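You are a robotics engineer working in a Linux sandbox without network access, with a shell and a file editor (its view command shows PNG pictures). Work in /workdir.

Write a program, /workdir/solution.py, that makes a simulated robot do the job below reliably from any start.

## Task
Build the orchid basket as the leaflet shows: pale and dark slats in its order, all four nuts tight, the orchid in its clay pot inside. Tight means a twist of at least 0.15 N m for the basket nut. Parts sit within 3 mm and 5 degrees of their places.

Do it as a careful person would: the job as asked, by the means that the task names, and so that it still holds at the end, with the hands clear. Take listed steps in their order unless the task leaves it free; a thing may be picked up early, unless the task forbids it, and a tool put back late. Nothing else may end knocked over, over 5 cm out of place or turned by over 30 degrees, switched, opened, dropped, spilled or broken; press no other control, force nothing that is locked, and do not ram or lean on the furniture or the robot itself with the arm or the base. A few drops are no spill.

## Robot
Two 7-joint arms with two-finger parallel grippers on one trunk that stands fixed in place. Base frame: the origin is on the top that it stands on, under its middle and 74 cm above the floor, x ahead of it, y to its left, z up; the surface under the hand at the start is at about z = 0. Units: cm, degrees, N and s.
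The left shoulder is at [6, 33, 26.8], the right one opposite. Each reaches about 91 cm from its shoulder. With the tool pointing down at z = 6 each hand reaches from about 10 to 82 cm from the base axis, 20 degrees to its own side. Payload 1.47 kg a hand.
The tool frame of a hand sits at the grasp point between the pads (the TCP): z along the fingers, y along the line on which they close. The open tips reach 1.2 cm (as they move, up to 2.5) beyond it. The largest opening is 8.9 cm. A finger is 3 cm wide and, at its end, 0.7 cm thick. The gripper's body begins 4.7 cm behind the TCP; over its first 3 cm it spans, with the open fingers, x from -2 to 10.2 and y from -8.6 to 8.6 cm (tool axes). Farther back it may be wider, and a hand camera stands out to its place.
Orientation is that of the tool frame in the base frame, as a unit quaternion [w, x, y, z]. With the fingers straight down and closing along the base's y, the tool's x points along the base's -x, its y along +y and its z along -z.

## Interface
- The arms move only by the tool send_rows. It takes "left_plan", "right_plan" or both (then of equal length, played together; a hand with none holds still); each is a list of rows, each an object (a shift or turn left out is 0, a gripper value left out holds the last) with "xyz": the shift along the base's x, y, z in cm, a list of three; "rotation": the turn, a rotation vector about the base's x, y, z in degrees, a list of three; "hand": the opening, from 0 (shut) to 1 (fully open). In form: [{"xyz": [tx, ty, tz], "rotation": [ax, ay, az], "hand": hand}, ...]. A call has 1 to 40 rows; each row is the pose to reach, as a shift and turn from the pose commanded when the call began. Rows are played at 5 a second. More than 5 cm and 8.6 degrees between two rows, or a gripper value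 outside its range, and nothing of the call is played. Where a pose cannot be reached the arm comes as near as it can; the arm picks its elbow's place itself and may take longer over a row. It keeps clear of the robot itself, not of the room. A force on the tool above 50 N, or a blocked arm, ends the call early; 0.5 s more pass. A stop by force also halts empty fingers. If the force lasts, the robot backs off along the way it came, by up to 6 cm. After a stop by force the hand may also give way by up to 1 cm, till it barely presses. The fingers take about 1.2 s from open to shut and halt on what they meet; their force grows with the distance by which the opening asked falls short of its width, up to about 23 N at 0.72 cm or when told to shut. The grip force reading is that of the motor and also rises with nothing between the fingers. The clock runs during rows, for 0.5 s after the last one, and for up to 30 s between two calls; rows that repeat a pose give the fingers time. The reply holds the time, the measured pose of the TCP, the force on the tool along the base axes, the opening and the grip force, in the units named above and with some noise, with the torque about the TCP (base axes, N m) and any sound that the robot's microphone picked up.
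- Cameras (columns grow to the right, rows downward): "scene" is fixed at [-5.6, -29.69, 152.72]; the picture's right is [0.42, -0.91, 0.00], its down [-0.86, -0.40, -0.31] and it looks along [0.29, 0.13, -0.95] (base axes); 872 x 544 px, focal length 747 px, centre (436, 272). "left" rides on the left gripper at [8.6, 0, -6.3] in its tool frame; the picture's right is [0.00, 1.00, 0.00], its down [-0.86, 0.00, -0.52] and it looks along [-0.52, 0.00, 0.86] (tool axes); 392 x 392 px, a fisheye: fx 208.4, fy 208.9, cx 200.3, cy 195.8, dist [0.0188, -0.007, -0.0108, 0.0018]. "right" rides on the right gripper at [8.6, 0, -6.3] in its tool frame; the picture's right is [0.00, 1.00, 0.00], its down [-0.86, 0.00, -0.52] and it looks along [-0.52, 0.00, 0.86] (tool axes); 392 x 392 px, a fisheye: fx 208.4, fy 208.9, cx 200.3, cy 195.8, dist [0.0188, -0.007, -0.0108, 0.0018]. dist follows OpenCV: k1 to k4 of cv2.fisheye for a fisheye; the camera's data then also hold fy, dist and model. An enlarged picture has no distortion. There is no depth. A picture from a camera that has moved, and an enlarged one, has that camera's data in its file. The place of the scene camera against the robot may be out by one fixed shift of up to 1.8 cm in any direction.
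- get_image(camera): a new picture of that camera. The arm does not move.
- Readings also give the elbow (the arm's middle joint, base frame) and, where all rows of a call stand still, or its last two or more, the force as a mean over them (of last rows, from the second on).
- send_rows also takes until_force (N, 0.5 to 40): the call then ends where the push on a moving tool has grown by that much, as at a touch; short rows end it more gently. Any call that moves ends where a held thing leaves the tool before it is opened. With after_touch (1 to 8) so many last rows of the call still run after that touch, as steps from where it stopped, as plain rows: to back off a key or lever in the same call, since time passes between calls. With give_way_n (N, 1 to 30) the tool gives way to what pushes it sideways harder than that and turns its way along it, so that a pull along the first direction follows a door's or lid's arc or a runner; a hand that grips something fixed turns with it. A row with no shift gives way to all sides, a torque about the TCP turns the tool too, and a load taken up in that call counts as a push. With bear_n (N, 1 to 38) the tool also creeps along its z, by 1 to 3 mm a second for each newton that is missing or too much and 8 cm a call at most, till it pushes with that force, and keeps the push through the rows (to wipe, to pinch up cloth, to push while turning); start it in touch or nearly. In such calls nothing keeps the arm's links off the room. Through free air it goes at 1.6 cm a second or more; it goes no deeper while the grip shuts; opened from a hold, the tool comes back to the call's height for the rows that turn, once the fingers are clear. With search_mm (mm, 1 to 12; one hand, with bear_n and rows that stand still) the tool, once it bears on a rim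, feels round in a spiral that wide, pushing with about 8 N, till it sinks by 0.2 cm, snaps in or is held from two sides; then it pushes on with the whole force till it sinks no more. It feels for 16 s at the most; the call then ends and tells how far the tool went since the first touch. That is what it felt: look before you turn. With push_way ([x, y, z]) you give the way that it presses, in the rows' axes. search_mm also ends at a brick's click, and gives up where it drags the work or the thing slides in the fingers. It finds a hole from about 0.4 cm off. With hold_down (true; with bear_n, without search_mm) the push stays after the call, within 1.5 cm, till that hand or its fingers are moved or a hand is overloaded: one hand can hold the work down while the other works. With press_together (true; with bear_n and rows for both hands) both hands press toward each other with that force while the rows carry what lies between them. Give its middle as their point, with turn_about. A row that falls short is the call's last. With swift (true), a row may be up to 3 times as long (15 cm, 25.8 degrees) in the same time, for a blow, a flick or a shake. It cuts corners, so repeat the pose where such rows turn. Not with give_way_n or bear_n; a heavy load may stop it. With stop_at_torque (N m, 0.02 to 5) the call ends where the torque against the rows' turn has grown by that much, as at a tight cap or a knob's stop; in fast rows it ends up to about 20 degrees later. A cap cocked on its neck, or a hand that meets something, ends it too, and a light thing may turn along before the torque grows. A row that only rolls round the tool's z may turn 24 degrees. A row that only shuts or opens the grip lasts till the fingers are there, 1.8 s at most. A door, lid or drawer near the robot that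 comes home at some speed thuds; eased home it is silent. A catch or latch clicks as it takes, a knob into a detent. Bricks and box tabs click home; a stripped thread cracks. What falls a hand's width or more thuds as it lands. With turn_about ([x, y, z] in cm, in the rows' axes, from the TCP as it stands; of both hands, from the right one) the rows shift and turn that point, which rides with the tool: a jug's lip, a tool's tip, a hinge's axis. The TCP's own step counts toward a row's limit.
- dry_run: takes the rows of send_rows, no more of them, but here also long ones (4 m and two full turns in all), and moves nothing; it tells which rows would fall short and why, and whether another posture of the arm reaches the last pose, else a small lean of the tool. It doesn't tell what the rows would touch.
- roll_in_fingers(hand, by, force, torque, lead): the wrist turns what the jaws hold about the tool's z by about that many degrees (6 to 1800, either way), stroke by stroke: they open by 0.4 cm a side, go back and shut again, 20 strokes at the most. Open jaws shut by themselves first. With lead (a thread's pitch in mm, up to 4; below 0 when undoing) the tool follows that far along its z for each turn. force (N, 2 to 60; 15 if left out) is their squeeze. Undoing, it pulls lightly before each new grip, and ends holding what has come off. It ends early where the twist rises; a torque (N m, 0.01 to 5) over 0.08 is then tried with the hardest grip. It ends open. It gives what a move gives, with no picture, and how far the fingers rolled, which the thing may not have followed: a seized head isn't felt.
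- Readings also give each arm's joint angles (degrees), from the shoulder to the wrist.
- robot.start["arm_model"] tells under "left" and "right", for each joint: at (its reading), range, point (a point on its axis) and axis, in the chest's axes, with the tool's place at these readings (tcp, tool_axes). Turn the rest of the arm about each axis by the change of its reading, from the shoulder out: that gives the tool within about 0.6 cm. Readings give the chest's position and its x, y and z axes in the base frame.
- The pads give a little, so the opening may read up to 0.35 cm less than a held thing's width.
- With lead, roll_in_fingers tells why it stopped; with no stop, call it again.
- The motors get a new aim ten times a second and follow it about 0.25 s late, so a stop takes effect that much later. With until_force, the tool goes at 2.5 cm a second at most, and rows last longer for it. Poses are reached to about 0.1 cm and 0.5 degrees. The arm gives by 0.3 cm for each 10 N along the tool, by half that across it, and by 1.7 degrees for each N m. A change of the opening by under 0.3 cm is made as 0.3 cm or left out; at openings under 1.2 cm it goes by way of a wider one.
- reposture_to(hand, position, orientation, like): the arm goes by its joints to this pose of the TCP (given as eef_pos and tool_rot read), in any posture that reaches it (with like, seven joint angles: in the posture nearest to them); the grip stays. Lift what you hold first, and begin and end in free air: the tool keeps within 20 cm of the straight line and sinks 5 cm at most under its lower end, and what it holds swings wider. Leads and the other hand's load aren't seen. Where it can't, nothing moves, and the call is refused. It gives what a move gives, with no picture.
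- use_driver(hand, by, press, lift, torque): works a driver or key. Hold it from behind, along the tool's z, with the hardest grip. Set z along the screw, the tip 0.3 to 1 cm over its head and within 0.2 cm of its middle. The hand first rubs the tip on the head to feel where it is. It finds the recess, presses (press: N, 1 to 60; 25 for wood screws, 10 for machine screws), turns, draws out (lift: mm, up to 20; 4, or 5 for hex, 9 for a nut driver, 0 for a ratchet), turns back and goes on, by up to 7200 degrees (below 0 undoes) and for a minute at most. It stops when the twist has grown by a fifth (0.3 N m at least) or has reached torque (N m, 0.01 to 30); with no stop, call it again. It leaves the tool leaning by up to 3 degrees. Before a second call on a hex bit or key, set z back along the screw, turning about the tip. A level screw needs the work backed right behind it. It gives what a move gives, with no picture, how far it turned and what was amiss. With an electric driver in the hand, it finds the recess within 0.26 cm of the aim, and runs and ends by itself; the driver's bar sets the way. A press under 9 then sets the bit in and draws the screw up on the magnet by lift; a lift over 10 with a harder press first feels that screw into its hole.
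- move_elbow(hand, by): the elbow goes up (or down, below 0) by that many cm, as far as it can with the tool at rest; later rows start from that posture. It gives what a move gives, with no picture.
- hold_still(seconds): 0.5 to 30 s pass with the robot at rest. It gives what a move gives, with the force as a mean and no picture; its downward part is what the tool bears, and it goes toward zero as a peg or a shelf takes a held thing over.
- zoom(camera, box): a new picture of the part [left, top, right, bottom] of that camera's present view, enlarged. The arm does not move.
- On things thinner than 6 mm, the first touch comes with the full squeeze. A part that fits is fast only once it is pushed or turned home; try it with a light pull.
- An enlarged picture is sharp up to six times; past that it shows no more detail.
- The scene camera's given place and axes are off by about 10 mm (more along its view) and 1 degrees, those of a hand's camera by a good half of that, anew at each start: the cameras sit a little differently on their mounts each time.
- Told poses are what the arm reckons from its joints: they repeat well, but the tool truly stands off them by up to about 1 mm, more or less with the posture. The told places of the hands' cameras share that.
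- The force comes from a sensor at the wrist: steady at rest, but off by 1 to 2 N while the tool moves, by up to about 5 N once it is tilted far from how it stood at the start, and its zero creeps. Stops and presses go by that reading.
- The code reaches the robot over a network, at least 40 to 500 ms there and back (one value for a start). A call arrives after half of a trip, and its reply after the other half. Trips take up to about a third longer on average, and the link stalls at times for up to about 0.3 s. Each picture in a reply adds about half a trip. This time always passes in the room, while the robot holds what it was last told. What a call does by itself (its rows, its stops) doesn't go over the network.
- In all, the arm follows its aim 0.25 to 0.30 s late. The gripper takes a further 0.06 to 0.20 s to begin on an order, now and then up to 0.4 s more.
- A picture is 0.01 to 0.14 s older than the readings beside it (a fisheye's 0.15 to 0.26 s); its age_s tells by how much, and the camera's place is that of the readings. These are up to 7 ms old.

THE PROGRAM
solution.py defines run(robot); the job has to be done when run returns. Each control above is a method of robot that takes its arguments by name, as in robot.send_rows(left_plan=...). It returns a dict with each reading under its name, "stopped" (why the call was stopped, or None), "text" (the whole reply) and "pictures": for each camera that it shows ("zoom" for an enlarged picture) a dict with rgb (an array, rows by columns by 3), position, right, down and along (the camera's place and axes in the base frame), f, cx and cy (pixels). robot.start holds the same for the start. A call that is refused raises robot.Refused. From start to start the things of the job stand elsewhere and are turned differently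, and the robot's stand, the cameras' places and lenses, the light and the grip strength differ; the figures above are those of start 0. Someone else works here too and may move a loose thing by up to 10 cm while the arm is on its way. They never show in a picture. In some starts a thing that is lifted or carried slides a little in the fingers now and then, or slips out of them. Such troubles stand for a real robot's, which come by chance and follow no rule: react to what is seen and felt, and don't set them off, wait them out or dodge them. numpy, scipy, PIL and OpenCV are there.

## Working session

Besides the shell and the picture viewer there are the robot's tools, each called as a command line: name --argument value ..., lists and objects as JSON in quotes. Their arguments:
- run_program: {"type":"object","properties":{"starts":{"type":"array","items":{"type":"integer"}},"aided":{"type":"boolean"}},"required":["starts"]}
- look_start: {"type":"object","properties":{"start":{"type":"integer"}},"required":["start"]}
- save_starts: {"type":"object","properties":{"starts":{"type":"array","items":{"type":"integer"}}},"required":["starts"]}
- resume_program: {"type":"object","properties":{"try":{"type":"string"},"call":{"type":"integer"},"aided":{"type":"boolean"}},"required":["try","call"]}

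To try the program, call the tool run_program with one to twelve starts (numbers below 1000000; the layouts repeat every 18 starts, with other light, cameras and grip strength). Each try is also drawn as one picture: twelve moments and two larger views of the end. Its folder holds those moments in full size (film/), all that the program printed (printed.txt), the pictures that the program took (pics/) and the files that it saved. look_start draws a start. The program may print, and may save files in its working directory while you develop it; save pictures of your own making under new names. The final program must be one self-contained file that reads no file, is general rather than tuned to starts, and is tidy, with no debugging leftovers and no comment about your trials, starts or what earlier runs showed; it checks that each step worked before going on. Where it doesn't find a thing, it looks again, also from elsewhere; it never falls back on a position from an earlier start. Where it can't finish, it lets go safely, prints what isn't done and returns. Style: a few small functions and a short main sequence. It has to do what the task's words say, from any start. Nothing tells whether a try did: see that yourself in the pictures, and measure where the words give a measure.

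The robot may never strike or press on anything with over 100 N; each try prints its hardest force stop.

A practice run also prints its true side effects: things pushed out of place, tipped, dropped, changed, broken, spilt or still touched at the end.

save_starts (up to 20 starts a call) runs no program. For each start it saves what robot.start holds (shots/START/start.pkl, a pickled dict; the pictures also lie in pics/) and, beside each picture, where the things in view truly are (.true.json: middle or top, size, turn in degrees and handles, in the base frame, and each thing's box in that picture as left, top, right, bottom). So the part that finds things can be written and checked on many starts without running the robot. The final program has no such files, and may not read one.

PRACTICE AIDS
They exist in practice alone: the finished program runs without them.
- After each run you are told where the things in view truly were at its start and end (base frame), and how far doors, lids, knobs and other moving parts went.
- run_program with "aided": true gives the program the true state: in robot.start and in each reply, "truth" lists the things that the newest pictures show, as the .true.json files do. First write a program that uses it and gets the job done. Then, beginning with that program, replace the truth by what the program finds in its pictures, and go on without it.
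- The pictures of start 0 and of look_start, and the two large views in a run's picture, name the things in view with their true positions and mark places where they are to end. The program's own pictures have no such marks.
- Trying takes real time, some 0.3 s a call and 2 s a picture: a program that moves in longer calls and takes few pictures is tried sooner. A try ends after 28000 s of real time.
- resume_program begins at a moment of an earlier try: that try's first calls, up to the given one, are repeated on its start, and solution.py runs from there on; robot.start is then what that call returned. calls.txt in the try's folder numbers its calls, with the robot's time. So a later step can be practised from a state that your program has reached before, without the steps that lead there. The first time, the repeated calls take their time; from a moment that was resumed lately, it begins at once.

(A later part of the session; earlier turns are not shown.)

View /workdir/v.png

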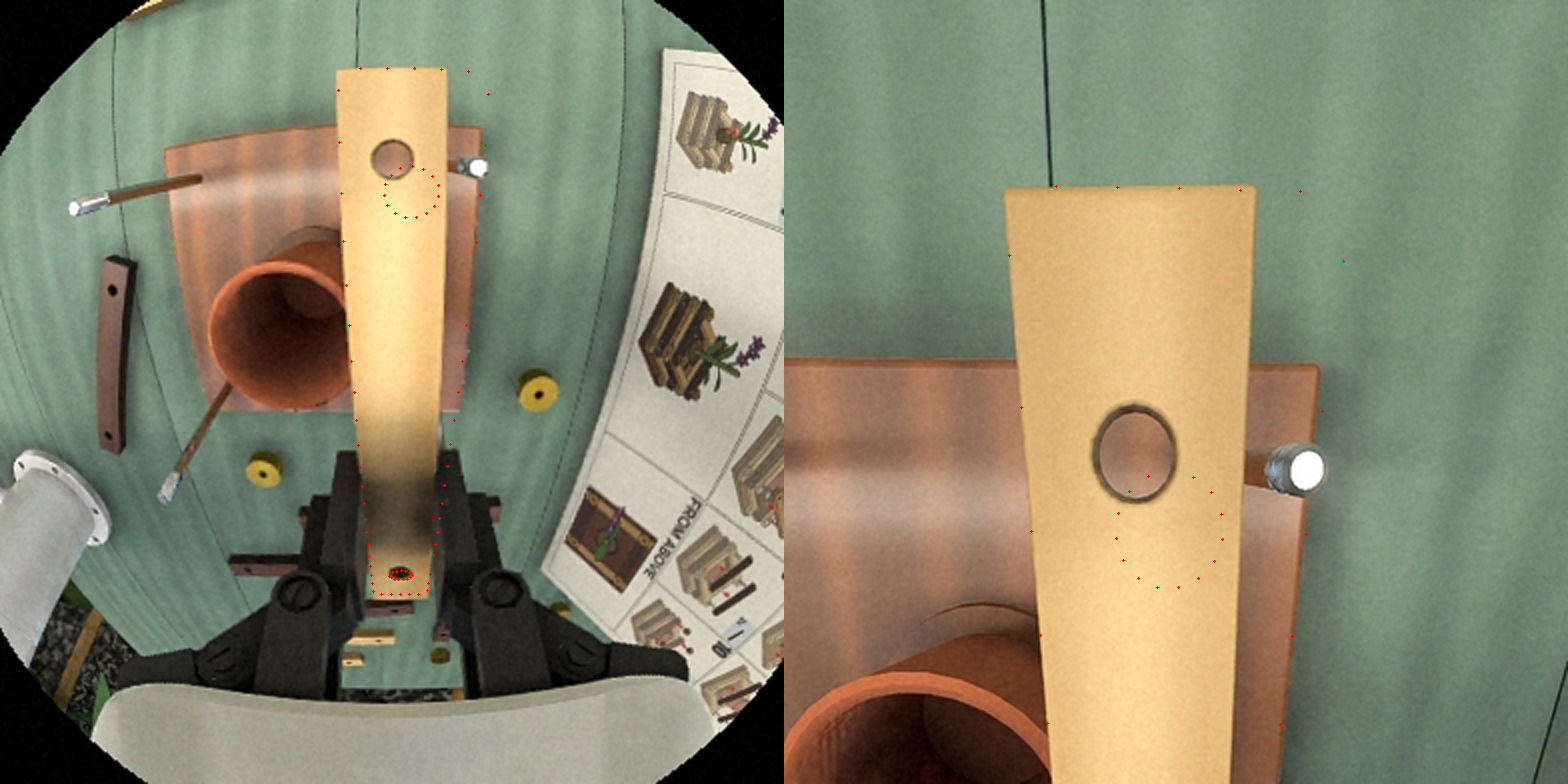

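```bash
cd /workdir && wc -l src/* && cat src/a_head.py src/b_view.py
```

```text
  198 src/a_head.py
   60 src/b_view.py
  134 src/c_find.py
  247 src/d_fit.py
  183 src/e_arm.py
  110 src/f_table.py
  302 src/g_job.py
  195 src/h_steps.py
 1429 total
"""Builds the orchid basket: pot, seven layers of slats, four nuts, orchid.

Only the hand cameras are used. Lengths are in cm, angles in degrees, all in the base frame.
"""
from dataclasses import dataclass, replace
from itertools import islice, product

import cv2
import numpy as np
from scipy.optimize import least_squares
from scipy.spatial import cKDTree
from scipy.spatial.transform import Rotation

# The kit, and the leaflet's layers from the floor up.
LAYERS = ("pale", "pale", "dark", "dark", "pale", "pale", "dark")
SLAT_LENGTH, SLAT_WIDTH, SLAT_HEIGHT, SLAT_HOLE = 15.6, 2.0, 1.2, 0.39
FLOOR_HALF, FLOOR_TOP = 8.0, 1.7
ROD_OFFSET, ROD_TOP, ROD_RADIUS, ROD_FACE = 6.0, 11.4, 0.3, 0.22
CORNERS = [(a, b) for a in (-ROD_OFFSET, ROD_OFFSET) for b in (-ROD_OFFSET, ROD_OFFSET)]
STACK_TOP = FLOOR_TOP + len(LAYERS) * SLAT_HEIGHT
POT_RADIUS, POT_HEIGHT, POT_BOTTOM = 2.9, 7.5, 0.5
NUT_RADIUS, NUT_HEIGHT, NUT_HOLE, NUT_COLLAR = 1.22, 1.6, 0.32, 0.6
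NUT_PITCH_MM, NUT_TWIST = 1.0, 0.22  # in N m, with a margin over the 0.15 asked for
STAND_RADIUS, STAND_TOP = 3.6, 0.5
CANE_TOP, ORCHID_TOP = 18.6, 20.0  # over the orchid's foot
FLOWERS = np.array([[3.0, 0.2, 17.7], [5.45, 0.2, 18.9], [7.65, 0.2, 18.8]])

FULL_OPENING = 8.9
TRAVEL = 25.0  # the empty hand clears everything on the table at this height
HOVER = 7.5  # a part is measured from this far above the grip on it
LOWEST = 8.7  # beside the seated pot the hand goes no lower than this
STEEP = 42.0  # a hand that leans more than this comes in from above, not along its fingers
UP = np.array([0.0, 0.0, 1.0])


@dataclass
class Grasp:
    """How a kind of part is taken from above."""
    width: float
    opening: float
    height: float  # of the TCP over the part's foot
    travel: float  # of the TCP while the part is carried
    turns: int  # the part looks the same in this many turned positions
    offsets: tuple = (0.0,)
    leans: tuple = (0.0, 12.0, -12.0, 22.0, -22.0, 35.0, -35.0)
    lift: float = 1.0  # how far it goes straight up before the hand draws back along its fingers
    squeeze: float = 0.0  # the opening that is asked for to hold it


SLAT_GRASP = Grasp(SLAT_WIDTH, 2.9, 2.7, TRAVEL, 2, (0.0, 1.5, -1.5, 2.8, -2.8, 5.5, -5.5), lift=7.0)
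GRASPS = {
    "pale": SLAT_GRASP,
    "dark": SLAT_GRASP,
    "nut": Grasp(2.44, 3.8, 3.0, TRAVEL, 12),
    "pot": Grasp(5.7, 7.6, 7.2, 29.5, 12),
    "orchid": Grasp(1.12, 3.5, 17.5, 32.0, 1, (-0.3,), (0.0, 12.0, -12.0), lift=7.0, squeeze=1.0),
    "pot on its side": Grasp(5.6, 7.8, 3.4, 29.5, 1, (2.7,), (-5.0, -20.0, -35.0, 40.0)),
    "nut on its side": Grasp(2.44, 3.8, 2.65, TRAVEL, 1, (0.5,), (-15.0,)),
    "nut on its head": Grasp(2.44, 3.8, 2.65, TRAVEL, 12, (0.3,), (-8.0,)),
}

# A toppled part: what it becomes, when the hand tips it by how much, and sets it down with the TCP how high.
RIGHTING = {
    "pot on its side": ("pot", 85.0, 6.2),
    "nut on its side": ("nut", 79.0, 2.6),
    "nut on its head": ("nut on its side", 72.0, 2.6),
}


class Failed(Exception):
    """A step can't be finished."""


# ---------------------------------------------------------------- geometry

def wrap(angle, period=360.0):
    return (angle + period / 2) % period - period / 2


def heading(yaw):
    turn = np.radians(yaw)
    return np.stack([np.cos(turn), np.sin(turn), 0 * turn], -1)


def bearing(vector):
    return np.degrees(np.arctan2(vector[1], vector[0]))


def gap(a, b):
    """Distance on the table between two places."""
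    return np.linalg.norm(np.asarray(a)[..., :2] - np.asarray(b)[..., :2], axis=-1)


def at_height(place, z):
    return np.array([place[0], place[1], z], float)


def ramp(value, low, high):
    return np.clip((value - low) / (high - low), 0, 1)


def grid(middle, half_x, half_y, step, z, yaw=0.0):
    """Level grid of points round a place; its rows follow the heading."""
    along = np.arange(-round(half_x / step), round(half_x / step) + 1)[:, None, None] * step
    across = np.arange(-round(half_y / step), round(half_y / step) + 1)[None, :, None] * step
    return at_height(middle, z) + along * heading(yaw) + across * heading(yaw + 90)


def circle(middle, radius, z):
    return at_height(middle, z) + radius * heading(np.arange(0.0, 360, 20))


def pointing_down(yaw, lean=0.0):
    """Tool axes with the camera toward yaw; a lean swings the fingertips toward the camera's side."""
    return Rotation.from_euler("ZXY", [yaw, 180, lean], degrees=True)


@dataclass
class Pose:
    """Of a hand: in the base frame or, as a hold, in the frame of the part that it holds."""
    place: np.ndarray
    yaw: float
    lean: float = 0.0

    @property
    def way(self):
        return heading(self.yaw) * np.sin(np.radians(self.lean)) - UP * np.cos(np.radians(self.lean))

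    @property
    def turn(self):
        return pointing_down(self.yaw, self.lean)

    def at(self, z):
        return replace(self, place=at_height(self.place, z))

    def drawn_to(self, z):
        """Moved to height z along the way that it comes in by."""
        way = self.way if abs(self.lean) < STEEP else UP
        return replace(self, place=self.place + way * (z - self.place[2]) / way[2])


@dataclass(eq=False)
class Thing:
    """A part, or a place for one; place is the middle of its foot. The top of a part on its side points toward yaw."""
    kind: str
    place: np.ndarray
    yaw: float = 0.0
    score: float = 1.0

    @property
    def part(self):
        return self.kind.split()[0]

    def point(self, along, across, z):
        return at_height(self.place, z) + along * heading(self.yaw) + across * heading(self.yaw + 90)

    def local(self, points):
        shift = np.asarray(points)[..., :2] - self.place[:2]
        return shift @ heading(self.yaw)[:2], shift @ heading(self.yaw + 90)[:2]

    def is_same(self, other):
        """Whether two sightings are of one part."""
        along, across = self.local(other.place)
        if self.part in LAYERS:
            return other.part == self.part and abs(along) < 6 and abs(across) < 1.3
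        return other.part == self.part and (self.part != "nut" or np.hypot(along, across) < 1.8)

    def box(self, half, top):
        return np.array([self.point(a, b, z) for a in (-half, half) for b in (-half, half) for z in (0, top)])

    def locate(self, part):
        """A part whose place is given in this thing's frame."""
        return replace(part, place=self.point(*part.place), yaw=self.yaw + part.yaw)

    def turned(self, turns=None):
        """The same part in so many turned positions, or in each of those that look alike."""
        turns = turns or GRASPS[self.kind].turns
        return [replace(self, yaw=self.yaw + 360 * k / turns) for k in range(turns)]

    def hand(self, hold):
        """The pose of a hand that has this hold on the part."""
        return Pose(self.point(*hold.place[:2], self.place[2] + hold.place[2]), self.yaw + hold.yaw, hold.lean)


def round_body(thing):
    """The convex pieces of a pot or a nut, standing or on its side, as points on their rims."""
    pieces, middle, lying = {
        "pot": ([[(2.15, 0.0), (POT_RADIUS, POT_HEIGHT)]], POT_HEIGHT / 2, 85.0),
        "nut": ([[(0.66, 0.0), (0.66, NUT_COLLAR)], [(NUT_RADIUS, NUT_COLLAR), (NUT_RADIUS, NUT_HEIGHT)]], 1.1, 90.0),
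    }[thing.part]
    rims = np.array([np.concatenate([circle((0, 0), radius, z - middle) for radius, z in piece]) for piece in pieces])
    rims = rims @ Rotation.from_euler("ZY", [thing.yaw, lying * thing.kind.endswith("side")], degrees=True).as_matrix().T
    return rims + thing.place - rims[..., 2].min() * UP


def carried(hand, hold, points):
    """Where points of a held part are; they are given in the part's own frame."""
    return hand.place + (points - hold.place) @ (hand.turn * hold.turn.inv()).as_matrix().T

# ---------------------------------------------------------------- cameras

class View:
    """A picture with its camera; mount corrects the camera's told place and axes."""

    def __init__(self, picture, mount):
        told = Rotation.from_matrix(np.array([picture[k] for k in ("right", "down", "along")]).T)
        self.picture = picture
        self.rgb = picture["rgb"].astype(np.float32)
        self.axes = (told * Rotation.from_rotvec(mount[3:], degrees=True)).as_matrix()
        self.eye = picture["position"] + told.apply(mount[:3])
        self.focal = np.array([picture["f"], picture.get("fy", picture["f"])])
        self.centre = np.array([picture["cx"], picture["cy"]])
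        self.dist = picture.get("dist")

    def pixel(self, points):
        local = (np.asarray(points) - self.eye) @ self.axes
        side, depth = local[..., :2], local[..., 2:]
        if self.dist is None:
            return side / np.maximum(depth, 1e-3) * self.focal + self.centre
        radius = np.linalg.norm(side, axis=-1, keepdims=True) + 1e-9
        angle = np.minimum(np.arctan2(radius, depth), 1.4)
        bent = angle * np.polyval([*self.dist[::-1], 1.0], angle ** 2)
        return side / radius * bent * self.focal + self.centre

    def sample(self, points, image=None):
        """The picture, or a map made from it, at a 2-D array of points in the room."""
        where = np.clip(self.pixel(points), -9, 9999).astype(np.float32)
        return cv2.remap(self.rgb if image is None else image, where[..., 0], where[..., 1], cv2.INTER_LINEAR)

    def shadow(self, points, z):
        """Where points appear when they are taken to lie at height z."""
        rays = np.asarray(points) - self.eye
        return self.eye + rays * (z - self.eye[2]) / np.minimum(rays[..., 2:], -1.0)


def colour_classes(rgb):
    """Soft maps of the materials, from colours relative to the green table's."""
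    log = np.log(cv2.GaussianBlur(rgb, (0, 0), 0.7) + 8)
    red, blue, light = log[..., 0] - log[..., 1], log[..., 2] - log[..., 1], log[..., 1]
    green = (red < -0.07) & (blue < -0.03) & (blue > -0.35) & (light > 3.8)
    if green.sum() < 500:
        raise Failed("the table is not in view")
    red, blue, light = (channel - np.median(channel[green]) for channel in (red, blue, light))
    warm = ramp(red, 0.12, 0.24)
    return {
        "table": ramp(red, 0.16, 0.08) * ramp(abs(blue), 0.25, 0.12) * ramp(light, -1.1, -0.7),
        "wood": ramp(red, 0.22, 0.32),
        "pale": warm * ramp(blue, -0.02, -0.1) * ramp(light, -0.15, 0.05) * ramp(red, 0.52, 0.42),
        "dark": warm * ramp(blue, -0.14, -0.06) * ramp(light, 0.1, -0.05),
        "clay": ramp(red, 0.56, 0.68) * ramp(blue, 0.1, 0.0),
        "brass": ramp(red, 0.06, 0.14) * np.maximum(ramp(blue, -0.25, -0.45), ramp(light, 0.35, 0.5)),
        "steel": ramp(red, 0.3, 0.24) * ramp(blue, 0.04, 0.12) * ramp(light, -0.4, -0.1),
        "black": ramp(light, -0.35, -0.6) * ramp(red, 0.33, 0.23) * ramp(blue, 0.02, 0.1),
        "flower": ramp(red, 0.28, 0.42) * ramp(blue, 0.18, 0.3),
        "cane": ramp(blue, -0.2, -0.35) * ramp(red, 0.3, 0.2) * ramp(light, -0.1, 0.6),
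        "paper": ramp(red, 0.1, 0.16) * ramp(red, 0.34, 0.26) * ramp(blue, -0.12, -0.04) * ramp(light, -0.1, 0.05),
    }
```

```bash
cd /workdir && cat src/e_arm.py
```

```text
# ---------------------------------------------------------------- arms

def finger_reach(opening):
    """How far the fingertips stand out beyond the TCP."""
    return np.sqrt(30.25 - (opening / 2 - 0.9) ** 2) - 3


def clearance(pose, opening, obstacles):
    """The least distance from the hand, and the way it comes in by, to any of these points."""
    tip, half = finger_reach(opening), opening / 2
    back, front, side, end = np.array([
        (-1.5, 1.5, half + 0.75, tip), (-1.5, 1.5, half + 1.35, tip - 1.4), (-1.5, 1.5, half + 2.0, tip - 3.3),
        (-1.5, 1.5, half + 3.4, tip - 4.6), (-0.9, 0.9, 5.7 + 0.34 * opening, tip - 6.0),
        (-3.0, 3.0, 5.3, -4.5), (-3.9, 3.9, 5.3, -8.0), (-5.8, 11.0, 2.5, -8.5), (7.0, 11.0, 2.5, -6.0),
    ]).T[..., None]
    x, y, z = ((obstacles[gap(obstacles, pose.place) < 26 + abs(pose.lean) / 7] - pose.place) @ pose.turn.as_matrix()).T
    return np.max([back - x, x - front, abs(y) - side, z - end], axis=0).min(initial=9.0)


class Arm:
    def __init__(self, robot, side, readings):
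        self.robot, self.side, self.readings = robot, side, readings
        self.model = {name: np.array(value) for name, value in robot.start["arm_model"][side].items()}
        self.outward = 1 if side == "left" else -1
        self.shoulder = self.model["point"][0] + robot.start["chest position"]
        self.mount = np.zeros(6)
        self.wall = self.shoulder[1] + 14 if side == "left" else np.inf  # the y that the arm stays short of

    def read(self, name):
        return np.array(self.readings[f"{self.side}_{name}"])

    def call(self, control, **arguments):
        reply = getattr(self.robot, control)(**arguments)
        self.readings.update(reply)
        return reply

    @property
    def turn(self):
        return Rotation.from_quat(np.roll(self.read("tool_rot"), -1))

    @property
    def pose(self):
        yaw = bearing(self.turn.apply([0, 1, 0])) + 90
        return Pose(self.read("eef_pos"), yaw, (pointing_down(yaw).inv() * self.turn).as_rotvec(degrees=True)[1])

    @property
    def width(self):
        return float(self.read("grip_width"))

    def holds(self, kind):
        return abs(self.width - GRASPS[kind].width) < 0.4 and self.read("grasp_force") > 1.5

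    def twist(self, pose):
        """How far the wrist is turned from having the camera on the far side of the hand."""
        return wrap(pose.yaw - bearing(pose.place - self.shoulder))

    def strain(self, pose):
        """How awkward a pose is for the arm; infinite where it is out of reach or too near the wall."""
        flange, twist = pose.place - 24.7 * pose.way - self.shoulder, abs(self.twist(pose))
        offset = np.cross(pose.way, np.cross(at_height(flange, 0), pose.way))
        wrist = flange - 7.6 * offset / np.linalg.norm(offset)
        stretch, radius = np.linalg.norm(wrist), np.hypot(*flange[:2])
        folded = ramp(stretch, 15.3, 10.0)  # this close in, the elbow swings out sideways
        if folded >= 1 or stretch > 63.5 or twist > 170 or min(gap(pose.place, self.shoulder), radius) < 13 + twist / 30:
            return np.inf
        if self.shoulder[1] + (35 if folded else max(wrist[1], flange[1] - 2) + 8) > self.wall or self.shoulder[2] + wrist[2] < 11:
            return np.inf
        return abs(radius - 40) / 20 + (twist / 110) ** 2 + 10 * folded + max(twist - 145, 0) * 2

    def links(self, angles):
        """The joints' points and axes, the TCP and the tool's axes at these joint angles."""
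        changes = Rotation.from_rotvec(self.model["axis"] * (angles - self.model["at"])[:, None], degrees=True).as_matrix()
        turn, shift, points, axes = np.eye(3), self.shoulder - self.model["point"][0], [], []
        for point, axis, change in zip(self.model["point"], self.model["axis"], changes):
            points.append(turn @ point + shift)
            axes.append(turn @ axis)
            turn = turn @ change
            shift = points[-1] - turn @ point
        return points, axes, turn @ self.model["tcp"] + shift, turn @ self.model["tool_axes"].T

    def posture(self, pose):
        """Joint angles for a pose, with the elbow as high as the wall allows."""
        goal = pose.turn.as_matrix()

        def misses(angles):
            points, axes, tcp, tool = self.links(angles)
            elbow = points[3][1] + max(8 * axes[3][1], 0) + 5
            return np.r_[tcp - pose.place, 30 * (tool - goal).ravel(), 0.003 * angles[2], 0.3 * max(elbow - self.wall, 0)]

        azimuth = bearing(pose.place - self.shoulder)
        plain = [-0.7 * self.outward * azimuth, -15, 0, 130, 0, 70, self.outward * self.twist(pose)]
        return least_squares(misses, plain, xtol=1e-4).x

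    def is_at(self, pose, within):
        return np.linalg.norm(self.pose.place - pose.place) < within and (self.turn * pose.turn.inv()).magnitude() < 0.1 * within

    def reposture(self, pose):
        try:
            reply = self.call("reposture_to", hand=self.side, position=pose.place.tolist(),
                              orientation=np.roll(pose.turn.as_quat(), 1).tolist(), like=self.posture(pose).tolist())
        except self.robot.Refused as e:
            note("REFUSED", self.side, pose.place, pose.yaw, pose.lean, str(e)[:200])
            return False
        return not reply["stopped"]

    def swing(self, goal):
        """A move above everything, round the shoulder, in legs that end in chosen postures. True on arrival."""
        self.rise(min(goal.place[2], TRAVEL))
        if self.is_at(goal, 0.5):
            return True
        if abs(goal.lean) > STEEP:
            return self.swing(replace(goal, lean=0.0)) and self.move(goal, rest=2) and self.is_at(goal, 1.0)
        if abs(self.pose.lean) > STEEP:
            self.move(replace(self.pose, lean=0.0))
        start, end = (np.array([gap(pose.place, self.shoulder), bearing(pose.place - self.shoulder),
                                pose.place[2], self.twist(pose), pose.lean]) for pose in (self.pose, goal))
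        wrist = self.outward * self.read("joint angles")[6]
        start[3] = wrist + wrap(start[3] - wrist)
        shares = np.linspace(0, 1, int(max(abs(end - start)[:2] / (20, 50))) + 2)
        astray = abs(self.posture(self.pose) - self.read("joint angles"))[2] > 10
        for radius, azimuth, z, twist, lean in start + (end - start) * shares[0 if astray else 1:, None]:
            if not self.reposture(Pose(at_height(self.shoulder + radius * heading(azimuth), z), azimuth + twist, lean)):
                return False
        return self.is_at(goal, 0.5)

    def play(self, rows, **options):
        """Plays rows with this hand. False if something stopped them."""
        return not self.call("send_rows", **{f"{self.side}_plan": rows}, **options)["stopped"]

    def move(self, goal, step=4.0, rest=0, **options):
        """A straight move, with rows at rest after it. False if something stopped it."""
        here, turn = self.pose.place, (goal.turn * self.turn.inv()).as_rotvec(degrees=True)
        count = min(int(max(np.linalg.norm(goal.place - here) / step, np.linalg.norm(turn) / 7)) + 1, 40 - rest)
        rows = [{"xyz": ((goal.place - here) * share).tolist(), "rotation": (turn * share).tolist()}
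                for share in np.minimum(np.arange(1, count + rest + 1) / count, 1)]
        return self.play(rows, **options)

    def rise(self, z):
        """Draws the hand back along its fingers to height z."""
        for _ in range(3):
            if self.pose.place[2] < z - 1:
                self.move(self.pose.drawn_to(z), 3.0)

    def feel(self, goal, rest=0, step=0.5, force=4.0):
        """A slow straight move that ends at a touch. True on arrival."""
        return self.move(goal, step, rest, until_force=force) and self.is_at(goal, 0.5)

    def land(self, goal):
        """Comes down round a part, the last bit gently: a finger's shoulder may come to rest on its neighbour."""
        if self.feel(goal.drawn_to(goal.place[2] + 0.9)):
            self.feel(goal, step=0.2)
        return self.is_at(goal, 0.5)

    def settle(self, goal):
        """A short move that is corrected until the readings agree."""
        for _ in range(4):
            if not self.move(goal, 1.0, rest=2):
                return False
            if gap(self.pose.place, goal.place) < 0.06 and abs(wrap(self.pose.yaw - goal.yaw)) < 0.35:
                break
        return self.is_at(goal, 0.3)

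    def grip(self, opening):
        if abs(opening - self.width) > 0.2:
            self.play([{"hand": opening / FULL_OPENING}])

    def roll(self, angle):
        """Screws what is between the fingers on or off. Returns the angle rolled and why it stopped, if it did."""
        reply = self.call("roll_in_fingers", hand=self.side, by=angle, lead=float(np.sign(angle)) * NUT_PITCH_MM, torque=NUT_TWIST)
        return reply["fingers rolled"], reply["stopped"]

    def look(self):
        return View(self.call("get_image", camera=self.side)["pictures"][self.side], self.mount)

    def zoom(self, view, points):
        """An enlarged picture of points that lie in a view just taken."""
        pixels = view.pixel(points).reshape(-1, 2)
        half = np.clip(np.ptp(pixels, axis=0).max() / 2, 30, 150)
        middle = np.clip((pixels.max(0) + pixels.min(0)) / 2, half, len(view.rgb) - half)
        box = [*(middle - half).tolist(), *(middle + half).tolist()]
        return View(self.call("zoom", camera=self.side, box=box)["pictures"]["zoom"], self.mount)
```

```bash
cd /workdir && cat src/f_table.py
```

```text
# ---------------------------------------------------------------- what lies where

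def slat_places(layer):
    """Where the two slats of a layer go, in the basket's frame."""
    yaw, foot = 90 * (layer % 2), FLOOR_TOP + layer * SLAT_HEIGHT
    return [Thing(LAYERS[layer], ROD_OFFSET * heading(yaw + side) + foot * UP, yaw, 0.0) for side in (-90, 90)]


def surface(thing):
    """Points on the top of a part, with some room round the tall ones."""
    if thing.kind in LAYERS:
        return grid(thing.place, SLAT_LENGTH / 2, SLAT_WIDTH / 2, 0.98, thing.place[2] + SLAT_HEIGHT, thing.yaw).reshape(-1, 3)
    if thing.kind == "orchid":
        spike = grid(thing.point(4.2, 0, 0), 5, 2, 1.0, STAND_TOP + ORCHID_TOP + 0.5, thing.yaw).reshape(-1, 3)
        leaves = grid(thing.place, 7, 2, 1.0, STAND_TOP + 17, thing.yaw).reshape(-1, 3)
        return np.r_[spike, leaves, circle(thing.place, STAND_RADIUS, 6.0)]
    return thing.place + (round_body(thing).reshape(-1, 3) - thing.place) * 1.1


class Table:
    """What has been seen on the table so far."""

    def __init__(self, arms):
        self.arms = arms
        self.things, self.leaflet, self.missed = [], [], []
        self.basket, self.laid, self.capped = None, [], []
        self.lacking = None  # a kind of slat for which fainter sightings count too
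        self.sides = [min(arm.shoulder[1] for arm in arms) - 9, max(arm.shoulder[1] for arm in arms) + 14]

    def parts(self, part):
        return [thing for thing in self.things if thing.part == part]

    def forget(self, thing):
        self.things = [old for old in self.things if not thing.is_same(old)]

    def follow_basket(self, plan):
        """Finds the bare floor by its outline, and the growing basket by its rods."""
        for found in [find_rods(plan.view, self.basket, self.capped, 11.0)] if self.laid else plan.floors():
            if self.basket is None:
                self.basket = found
            elif found.score > 0.25 and plan.covers(found) and gap(found.place, self.basket.place) > 1.0:
                note("   basket follows", found.place, found.yaw, found.score)
                self.basket = replace(found, yaw=self.basket.yaw + wrap(found.yaw - self.basket.yaw, 90))

    def take_in(self, view):
        """Brings the map up to date with a picture taken with an empty hand, and returns the parts that it shows."""
        plan = Plan(view)
        span = [*plan.table_span(), *self.sides]
        self.sides = [min(span), max(span)]
        self.arms[0].wall = self.sides[1] - 1
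        self.leaflet += [edge for edge in plan.leaflet_edge() if all(gap(edge, known) > 2 for known in self.leaflet)]
        self.follow_basket(plan)
        if self.basket is not None:
            plan.hidden = [self.basket.box(FLOOR_HALF + 0.5, FLOOR_TOP + (len(self.laid) + 1) // 2 * SLAT_HEIGHT)]
        found = [slat for kind in ("pale", "dark") for slat in plan.slats(kind, 0.5 if kind == self.lacking else 0.62)]
        found += plan.nuts() + plan.pots() + plan.orchids()
        found = [thing for thing in found if self.basket is None or max(map(abs, self.basket.local(thing.place))) > FLOOR_HALF]
        self.things = [old for old in self.things if old.part in ("pot", "orchid") or not plan.covers(old)]
        for new in found:
            if plan.covers(new) or all(new.score > old.score for old in self.things if new.is_same(old)):
                self.forget(new)
                self.things.append(new)
        return found

    def obstacles(self, without=()):
        """Points that a hand has to keep clear of."""
        parts = [surface(thing) for thing in self.things if not any(other.is_same(thing) for other in without)]
        for z in (2.0, 12.0, 22.0, 32.0):
            parts += [circle(post, 6.5, z) for post in (*(arm.shoulder for arm in self.arms), (2 - z / 8, 0))]
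            parts += [grid((40, y), 40, 0, 1.5, z)[:, 0] for y in (self.sides[0] - 3, self.sides[1] + 2)]
        for edge, back in product(self.leaflet, np.arange(0.0, 18, 1.5)):
            parts.append(grid(edge + [back, 0, 0], 0, 4.5, 1.5, 1.25 * back + 1)[0])
        if self.basket is not None and self.basket not in without:
            parts.append(grid(self.basket.place, FLOOR_HALF, FLOOR_HALF, 1.0, FLOOR_TOP, self.basket.yaw).reshape(-1, 3))
            parts += [surface(self.basket.locate(slat)) + 0.2 * UP for slat in self.laid[-4:]]
            parts += [circle(self.basket.point(*corner, 0), 1.0, ROD_TOP + 1) for corner in CORNERS]
            parts.append(circle(self.basket.place, POT_RADIUS + 0.5, FLOOR_TOP + POT_HEIGHT + 0.5))
        return np.concatenate(parts)

    def urgency(self, thing):
        """From 0 to 1: how much the finished stack would be in the way of a hand that picks this thing up."""
        stack = np.concatenate([surface(self.basket.locate(slat)) for layer in (5, 6) for slat in slat_places(layer)])
        grasp = GRASPS[thing.kind]
        return ramp(max(clearance(turned.hand(Pose(grasp.height * UP, 0.0)), grasp.opening, stack) for turned in thing.turned()), 1.0, -1.5)

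    def rest_pose(self, arm):
        """Where an arm waits: turned outward as far as the table's side allows, with its elbow out of the way."""
        aside = np.clip((arm.outward * (self.sides[arm.outward > 0] - arm.shoulder[1]) - 12) / 36, -0.1, 0.85)
        azimuth = arm.outward * np.degrees(np.arcsin(aside))
        return Pose(at_height(arm.shoulder + (20 + 19 * aside) * heading(azimuth), 34), azimuth)

    def effort(self, arm, pose, kind, obstacles):
        """How awkward it is for an arm to come down to this pose; infinite if it can't."""
        grasp = GRASPS[kind]
        other = next(other for other in self.arms if other is not arm)
        top, steep = pose.drawn_to(grasp.travel), abs(pose.lean) > STEEP
        hand = np.array([pose.place, top.place, top.place + 10 * heading(pose.yaw), top.place - 24.7 * steep * pose.way])
        apart = min((gap(hand, body) + [0, 0, 4, 0]).min() for body in (other.shoulder, self.rest_pose(other).place))
        strain = max(arm.strain(pose), arm.strain(top), arm.strain(replace(top, lean=0.0)) if steep else 0)
        if apart < 20 or strain == np.inf:
            return np.inf
        heights = np.arange(pose.place[2], grasp.travel, 3.0) if steep else pose.place[2:]
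        room = min(clearance(pose.at(z), grasp.opening, obstacles) for z in heights)
        if room < 0.1:
            return np.inf
        misses = sum(1 + 5 * (abs(wrap(pose.yaw - old.yaw)) + abs(pose.lean - old.lean) < 10)
                     for user, old in self.missed if user is arm and gap(old.place, pose.place) < 4)
        return strain + misses + 3 * ramp(room, 1.2, 0) + 14 * ramp(apart, 26, 20)
```

```bash
cd /workdir && cat src/g_job.py
```

```text
# ---------------------------------------------------------------- fetching parts

@dataclass
class Errand:
    """Which arm takes which part and how; goal is its place in the basket's frame, or None if it has to be passed on."""
    cost: float
    arm: Arm = None
    thing: Thing = None
    hold: Pose = None
    goal: Thing = None

    @property
    def held(self):
        return self.arm.holds(self.thing.kind)

    @property
    def grasp(self):
        return GRASPS[self.thing.kind]

    @property
    def pose(self):
        return self.thing.hand(self.hold)


def righted(hold, kind):
    """The hold and the kind with which a part is set down: a toppled one is tipped up on the way."""
    if kind not in RIGHTING:
        return hold, kind
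    kind, turn, height = RIGHTING[kind]
    lean = hold.lean + turn * heading(hold.yaw)[0]
    return Pose(height * UP - 2 * np.sin(np.radians(lean)) * heading(hold.yaw), hold.yaw, lean), kind


def holds_for(kind):
    grasp = GRASPS[kind]
    for offset, lean, yaw in product(grasp.offsets, grasp.leans, (0, 180) if grasp.turns == 1 else (0,)):
        tilt = np.sin(np.radians(lean))
        hold = Pose(np.array([offset, 0, grasp.height + 1.2 * abs(tilt)]) - 2 * tilt * heading(yaw), yaw, lean)
        if -46 < righted(hold, kind)[0].lean < 81:
            yield hold


def is_fit_to_use(hold, kind):
    """Whether a part can go into the basket as it is held."""
    return kind not in RIGHTING and -3.3 < hold.place[0] < 2.0 and abs(hold.lean) < (5 if kind == "nut" else 16)


class Hands:
    """Both arms, of which one works at a time."""

    def __init__(self, robot):
        readings = dict(robot.start)
        self.arms = [Arm(robot, side, readings) for side in ("left", "right")]
        self.table = Table(self.arms)
        self.errand = None
        for arm in self.arms:
            if arm.side in robot.start["pictures"]:
                self.table.take_in(View(robot.start["pictures"][arm.side], arm.mount))

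    def use(self, arm):
        for other in self.arms:
            if other is not arm and not other.is_at(self.table.rest_pose(other), 3):
                other.swing(self.table.rest_pose(other))
        return arm

    def survey(self, round_number=0):
        """Looks over the whole table; each round does so from other places."""
        shift, yaw = (0, 7, -5)[round_number % 3], (0, 25, -25)[round_number % 3]
        for arm in self.arms:
            self.use(arm)
            rows = [30 + shift, 49 + shift / 2]
            for y in np.arange(9.0 + shift, 75, 21):
                limit = arm.outward * self.table.sides[arm.outward > 0] - 16
                for x in rows:
                    pose = Pose(np.array([x, arm.outward * min(y, limit), 35]), yaw)
                    if arm.strain(pose) < np.inf and arm.swing(pose):
                        self.table.take_in(arm.look())
                if y > arm.outward * self.table.sides[arm.outward > 0] - 24:
                    break
                rows.reverse()

    def calibrate(self, arm):
        """Finds how an arm's camera sits by looking at the slats from five poses."""
        slats = np.array([thing.place for thing in self.table.things if thing.kind in LAYERS]).reshape(-1, 3)
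        obstacles, sites = self.table.obstacles(), []
        for site in grid((36, arm.shoulder[1]), 15, 33, 3, 0).reshape(-1, 3):
            azimuth = bearing(site - arm.shoulder)
            poses = [Pose(at_height(site, z), azimuth + twist)
                     for twist, z in ((-90, 17), (0, 26), (0, 16), (0, 9), (90, 17))]
            sites.append((ramp(gap(slats, site), 20, 8).sum(), poses))
        tries = 0
        self.use(arm).grip(SLAT_GRASP.opening)
        for _, poses in sorted(sites, key=lambda site: -site[0]):
            if tries < 3 and all(self.table.effort(arm, pose, "pale", obstacles) < 2.0 for pose in poses):
                views, tries = [], tries + 1
                for pose in poses:
                    if (arm.is_at(pose.at(arm.pose.place[2]), 1) or arm.swing(pose.at(TRAVEL))) and arm.feel(pose, rest=2):
                        views.append(arm.look())
                mount = fit_mount(views)
                if mount is not None:
                    arm.mount = mount
                    return
        raise Failed(f"the {arm.side} camera could not be calibrated")

    def delivery(self, arm, hold, kind, goals, obstacles):
        """The least effort with which a part in this hold gets to one of the goals, and that goal."""
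        if not is_fit_to_use(hold, kind):
            return np.inf, None
        efforts = [self.table.effort(arm, self.table.basket.locate(goal).hand(hold), kind, obstacles) + goal.score for goal in goals]
        return min(efforts) + 0.4 * abs(hold.lean), goals[np.argmin(efforts)]

    def plan(self, things, goals):
        """The easiest way to take one of these things, or None; parts that lie in the basket's way go first."""
        best, around = Errand(np.inf), self.table.obstacles([self.table.basket, *things])
        nearby = {thing: self.table.obstacles([thing]) for thing in things}
        delay = {thing: 20 * (1 - self.table.urgency(thing)) for thing in things}
        ways = [(*self.delivery(arm, hold, kind, goals, around), arm, hold, kind)
                for kind in sorted({thing.kind for thing in goals + things}) for arm, hold in product(self.arms, holds_for(kind))]
        relay = min(way[0] for way in ways) + (np.inf if goals[0].kind == "orchid" else 10)
        for (effort, goal, arm, hold, kind), thing in product(ways, things):
            cost = min(effort, relay) + 0.35 * abs(hold.place[0]) + 0.15 * abs(hold.lean) + delay[thing]
            for turned in thing.turned() if thing.kind == kind and cost < best.cost else []:
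                total = cost + self.table.effort(arm, turned.hand(hold), kind, nearby[thing])
                if total < best.cost:
                    best = Errand(total, arm, turned, hold, goal if effort < relay else None)
        return best if best.arm else None

    def look_over(self, errand):
        """Looks at a part from above. Returns what is there of its sort, as it lies."""
        arm, meant = self.use(errand.arm), errand.thing
        over = Pose(at_height(meant.place, errand.grasp.travel), errand.pose.yaw)
        is_round = meant.part in ("pot", "nut")
        arm.swing(over if is_round and arm.strain(over) < np.inf else errand.pose.drawn_to(errand.grasp.travel))
        view = arm.look()
        self.table.forget(meant)
        seen = [thing for thing in self.table.take_in(view) if thing.part == meant.part and gap(thing.place, meant.place) < 3.5]
        return [as_it_lies(arm.zoom(view, thing.box(1.5 * errand.grasp.width, 0)), thing) for thing in seen] if is_round else seen

    def hover(self, errand):
        arm, pose = self.use(errand.arm), errand.pose
        arm.grip(errand.grasp.opening)
        return arm.swing(pose.drawn_to(TRAVEL)) and arm.feel(pose.drawn_to(pose.place[2] + HOVER), rest=2)

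    def tip_over(self, errand):
        """A slat that shows no holes stands on its edge: one finger tips it over, toward the side with more room."""
        arm, obstacles = errand.arm, self.table.obstacles([errand.thing])
        start = errand.pose.at(errand.pose.place[2] + 0.75)
        ends = [replace(start, place=start.place + 3.0 * heading(start.yaw + side) + 1.1 * UP) for side in (-90, 90)]
        end = max(ends, key=lambda end: clearance(end.at(errand.pose.place[2]), errand.grasp.opening, obstacles))
        if arm.feel(start):
            arm.feel(end, step=0.3)
        note("   tipped over", arm.pose.place - end.place)

    def approach(self, errand, goals):
        """Hovers over a part and measures it. Returns the errand for the part as it really lies, or None."""
        seen = self.look_over(errand)
        while seen and (planned := self.plan(seen, goals)):
            errand, seen = planned, []
            if self.hover(errand):
                thing = errand.thing if errand.thing.kind in RIGHTING else measure(errand.arm.look(), errand.thing)
                if thing and thing.kind == errand.thing.kind:
                    return replace(errand, thing=thing)
                note("   measured", thing)
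                if thing:
                    seen = [thing]
                elif errand.thing.kind in LAYERS:
                    self.tip_over(errand)
        note("   no plan" if seen else "   not taken", errand.thing)
        self.table.missed.append((errand.arm, errand.pose))
        return None

    def pick(self, errand):
        """Lifts the part over which the hand hovers. True if it is in the hand."""
        arm, pose, grasp = errand.arm, errand.pose, errand.grasp
        if arm.settle(pose.drawn_to(pose.place[2] + HOVER - 1)) and arm.land(pose):
            arm.grip(grasp.squeeze)
            if errand.held:
                self.errand = errand
                self.table.forget(errand.thing)
                arm.move(arm.pose.at(arm.pose.place[2] + grasp.lift), 2.0)
            else:
                note("   not gripped", arm.width)
                arm.grip(grasp.opening)
        arm.rise(grasp.travel)
        note("   pick", errand.thing.kind, arm.side, pose.place, "yaw", wrap(pose.yaw), "tw", arm.twist(pose), "hold", errand.hold.place[0], errand.hold.lean, "cost", errand.cost, "w", arm.width, errand.goal is not None, "" if errand.held else "LOST")
        if not errand.held:
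            self.table.missed.append((arm, pose))
            self.table.take_in(arm.look())
        return errand.held

    def put_down(self, errand, spot):
        """Lowers the held part until it stands at the spot or, if the arm doesn't get there, right below the hand."""
        arm, pose = errand.arm, spot.hand(errand.hold)
        note("   put down", spot.kind, spot.place, spot.yaw, errand.hold.lean)
        if not arm.swing(pose.at(errand.grasp.travel)):
            pose = arm.pose.at(pose.place[2])
        for z, force in ((7.0, 4.0), (-0.3, 4.0), (-0.3, 7.0)):
            if errand.held and arm.pose.place[2] > pose.place[2] + z + 0.8:
                arm.feel(pose.at(pose.place[2] + z), force=force)
        note("   at", arm.pose.place - pose.place, errand.held)
        if errand.held:
            arm.grip(errand.grasp.opening)
            self.table.things.append(spot)
        arm.rise(errand.grasp.travel)

    def free_spots(self, errand, goals):
        """Clear spots on the table from which a held part can be taken on toward a goal, the best first."""
        arm, kind = errand.arm, errand.thing.kind
        obstacles = self.table.obstacles()
        nearest = cKDTree(obstacles[:, :2])
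        places = grid((38, np.mean(self.table.sides)), 18, 44, 2, 0).reshape(-1, 3)
        spots = [Thing(kind, place, yaw) for place in places for yaw in ((0, 45, 90, 135) if kind in LAYERS else (0,))]
        room = [min(nearest.query(surface(spot)[:, :2])[0].min(), 6) for spot in spots]
        for number in np.argsort([gap(spot.place, self.table.basket.place) / 30 - free for spot, free in zip(spots, room)]):
            if room[number] > 2:
                turns = spots[number].turned(2 if kind in LAYERS else 12)
                efforts = {spot: self.table.effort(arm, spot.hand(errand.hold), kind, obstacles) for spot in turns}
                spot = min(efforts, key=efforts.get)
                onward = efforts[spot] < 4 and self.plan([spot], goals)
                if onward and (onward.goal or abs(errand.hold.lean) > STEEP):
                    yield spot

    def set_aside(self, errand, goals):
        """Sets a part down where it can be taken up again; a toppled one is righted on the way."""
        hold, kind = righted(errand.hold, errand.thing.kind)
        errand = replace(errand, hold=hold, thing=replace(errand.thing, kind=kind))
        for spot in islice(self.free_spots(errand, goals), 4):
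            if errand.arm.swing(spot.hand(hold).at(errand.grasp.travel)):
                self.put_down(errand, spot)
                return
            note("   spot not reached", spot, errand.arm.pose)
            self.table.missed.append((errand.arm, spot.hand(hold)))
        raise Failed(f"there is no free spot to set the {errand.thing.part} part down")

    def fetch(self, goals):
        """Picks up a part for one of these places; where that is needed, it is first righted or passed on over the table."""
        part, surveys, self.table.lacking = goals[0].kind, 0, None
        for attempt in range(16):
            errand = self.plan(self.table.parts(part), goals)
            if errand is None or attempt == 8:
                surveys += 1
                if surveys > 3:
                    break
                note("   survey", self.table.parts(part))
                self.table.lacking = part
                self.survey(surveys)
            elif (errand := self.approach(errand, goals)) and self.pick(errand):
                if errand.goal:
                    return errand
                self.set_aside(errand, goals)
        raise Failed(f"no {part} part could be picked up")

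    def locate_basket(self, arm, pose, aside=0.0):
        """Measures the basket from above its middle, with the hand turned and as high as in pose."""
        table = self.table
        for back, shift in ((4.5, 0), (4.5, 1.5), (1.5, -1.5), (4.5, 0), (7.5, 3.0)):
            arm.swing(replace(pose, place=Thing("", table.basket.place, pose.yaw).point(-back, aside + shift, pose.place[2])))
            view = arm.look()
            rough = find_rods(view, table.basket, table.capped, 11.0)
            note("   basket", rough.place[:2], rough.yaw, rough.score)
            if rough.score > 0.15:
                in_place, table.basket = gap(rough.place, table.basket.place) < 2.5, rough
                exact = fit_rods(arm.zoom(view, rough.box(ROD_OFFSET + 2, ROD_TOP)[1::2]), rough, CORNERS, table.capped)
                note("   basket", exact.place[:2], exact.yaw, exact.score)
                if in_place and exact.score > 0.5:
                    table.basket = exact
                    return view
        raise Failed("the basket's rods are not to be seen")

    def pose_for(self, errand, foot=None, aside=0.0):
        """The hand's pose with its part at the goal; or over it, with the part's foot at some height."""
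        goal = self.table.basket.locate(errand.goal)
        return replace(goal, place=goal.point(0, aside, foot or goal.place[2])).hand(errand.hold)

    def aim(self, errand, hole, aside):
        """Hovers by the goal and measures the held part and the rod for its hole in one picture. True if both showed."""
        arm, kind = errand.arm, errand.thing.kind
        self.locate_basket(arm, self.pose_for(errand).at(TRAVEL))
        hover = self.pose_for(errand, ROD_TOP + (2.5 if kind == "nut" else 1.7), aside)
        if not (errand.held and arm.swing(hover.at(TRAVEL)) and arm.feel(hover, rest=2)):
            return False
        view = arm.look()
        hold, whole = fit_hold(view, arm.pose, find_hold(view, arm.pose, errand.hold, kind), kind, (0.01 if kind == "nut" else 1, 2))
        corner = errand.goal.point(hole, 0, 0)[:2]
        round_hole = carried(arm.pose, hold, Thing(kind, np.array([hole + 0.2, 0])).box(1.9, SLAT_HEIGHT))
        close = arm.zoom(view, np.r_[round_hole, circle(self.table.basket.point(*corner, 0), 0.9, ROD_TOP - 0.7)])
        first = hold
        hold, near = fit_hold(close, arm.pose, hold, kind, (0.01, 2 if kind == "nut" else 0.01))
        basket = fit_rods(close, self.table.basket, [corner], [])
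        note("   aim", first.place, whole, hold.place, hold.yaw, hold.lean, near, "rod", (basket.point(*corner, 0) - self.table.basket.point(*corner, 0))[:2], basket.score)
        if min(whole, near) > 0.55:
            errand.hold = hold
        if basket.score > 0.5:
            self.table.basket = basket
        return min(whole, near) > 0.55 and is_fit_to_use(hold, kind)

    def let_go(self):
        if self.errand is not None and self.errand.held:
            self.put_down(self.errand, self.errand.thing)
        self.use(None)
```

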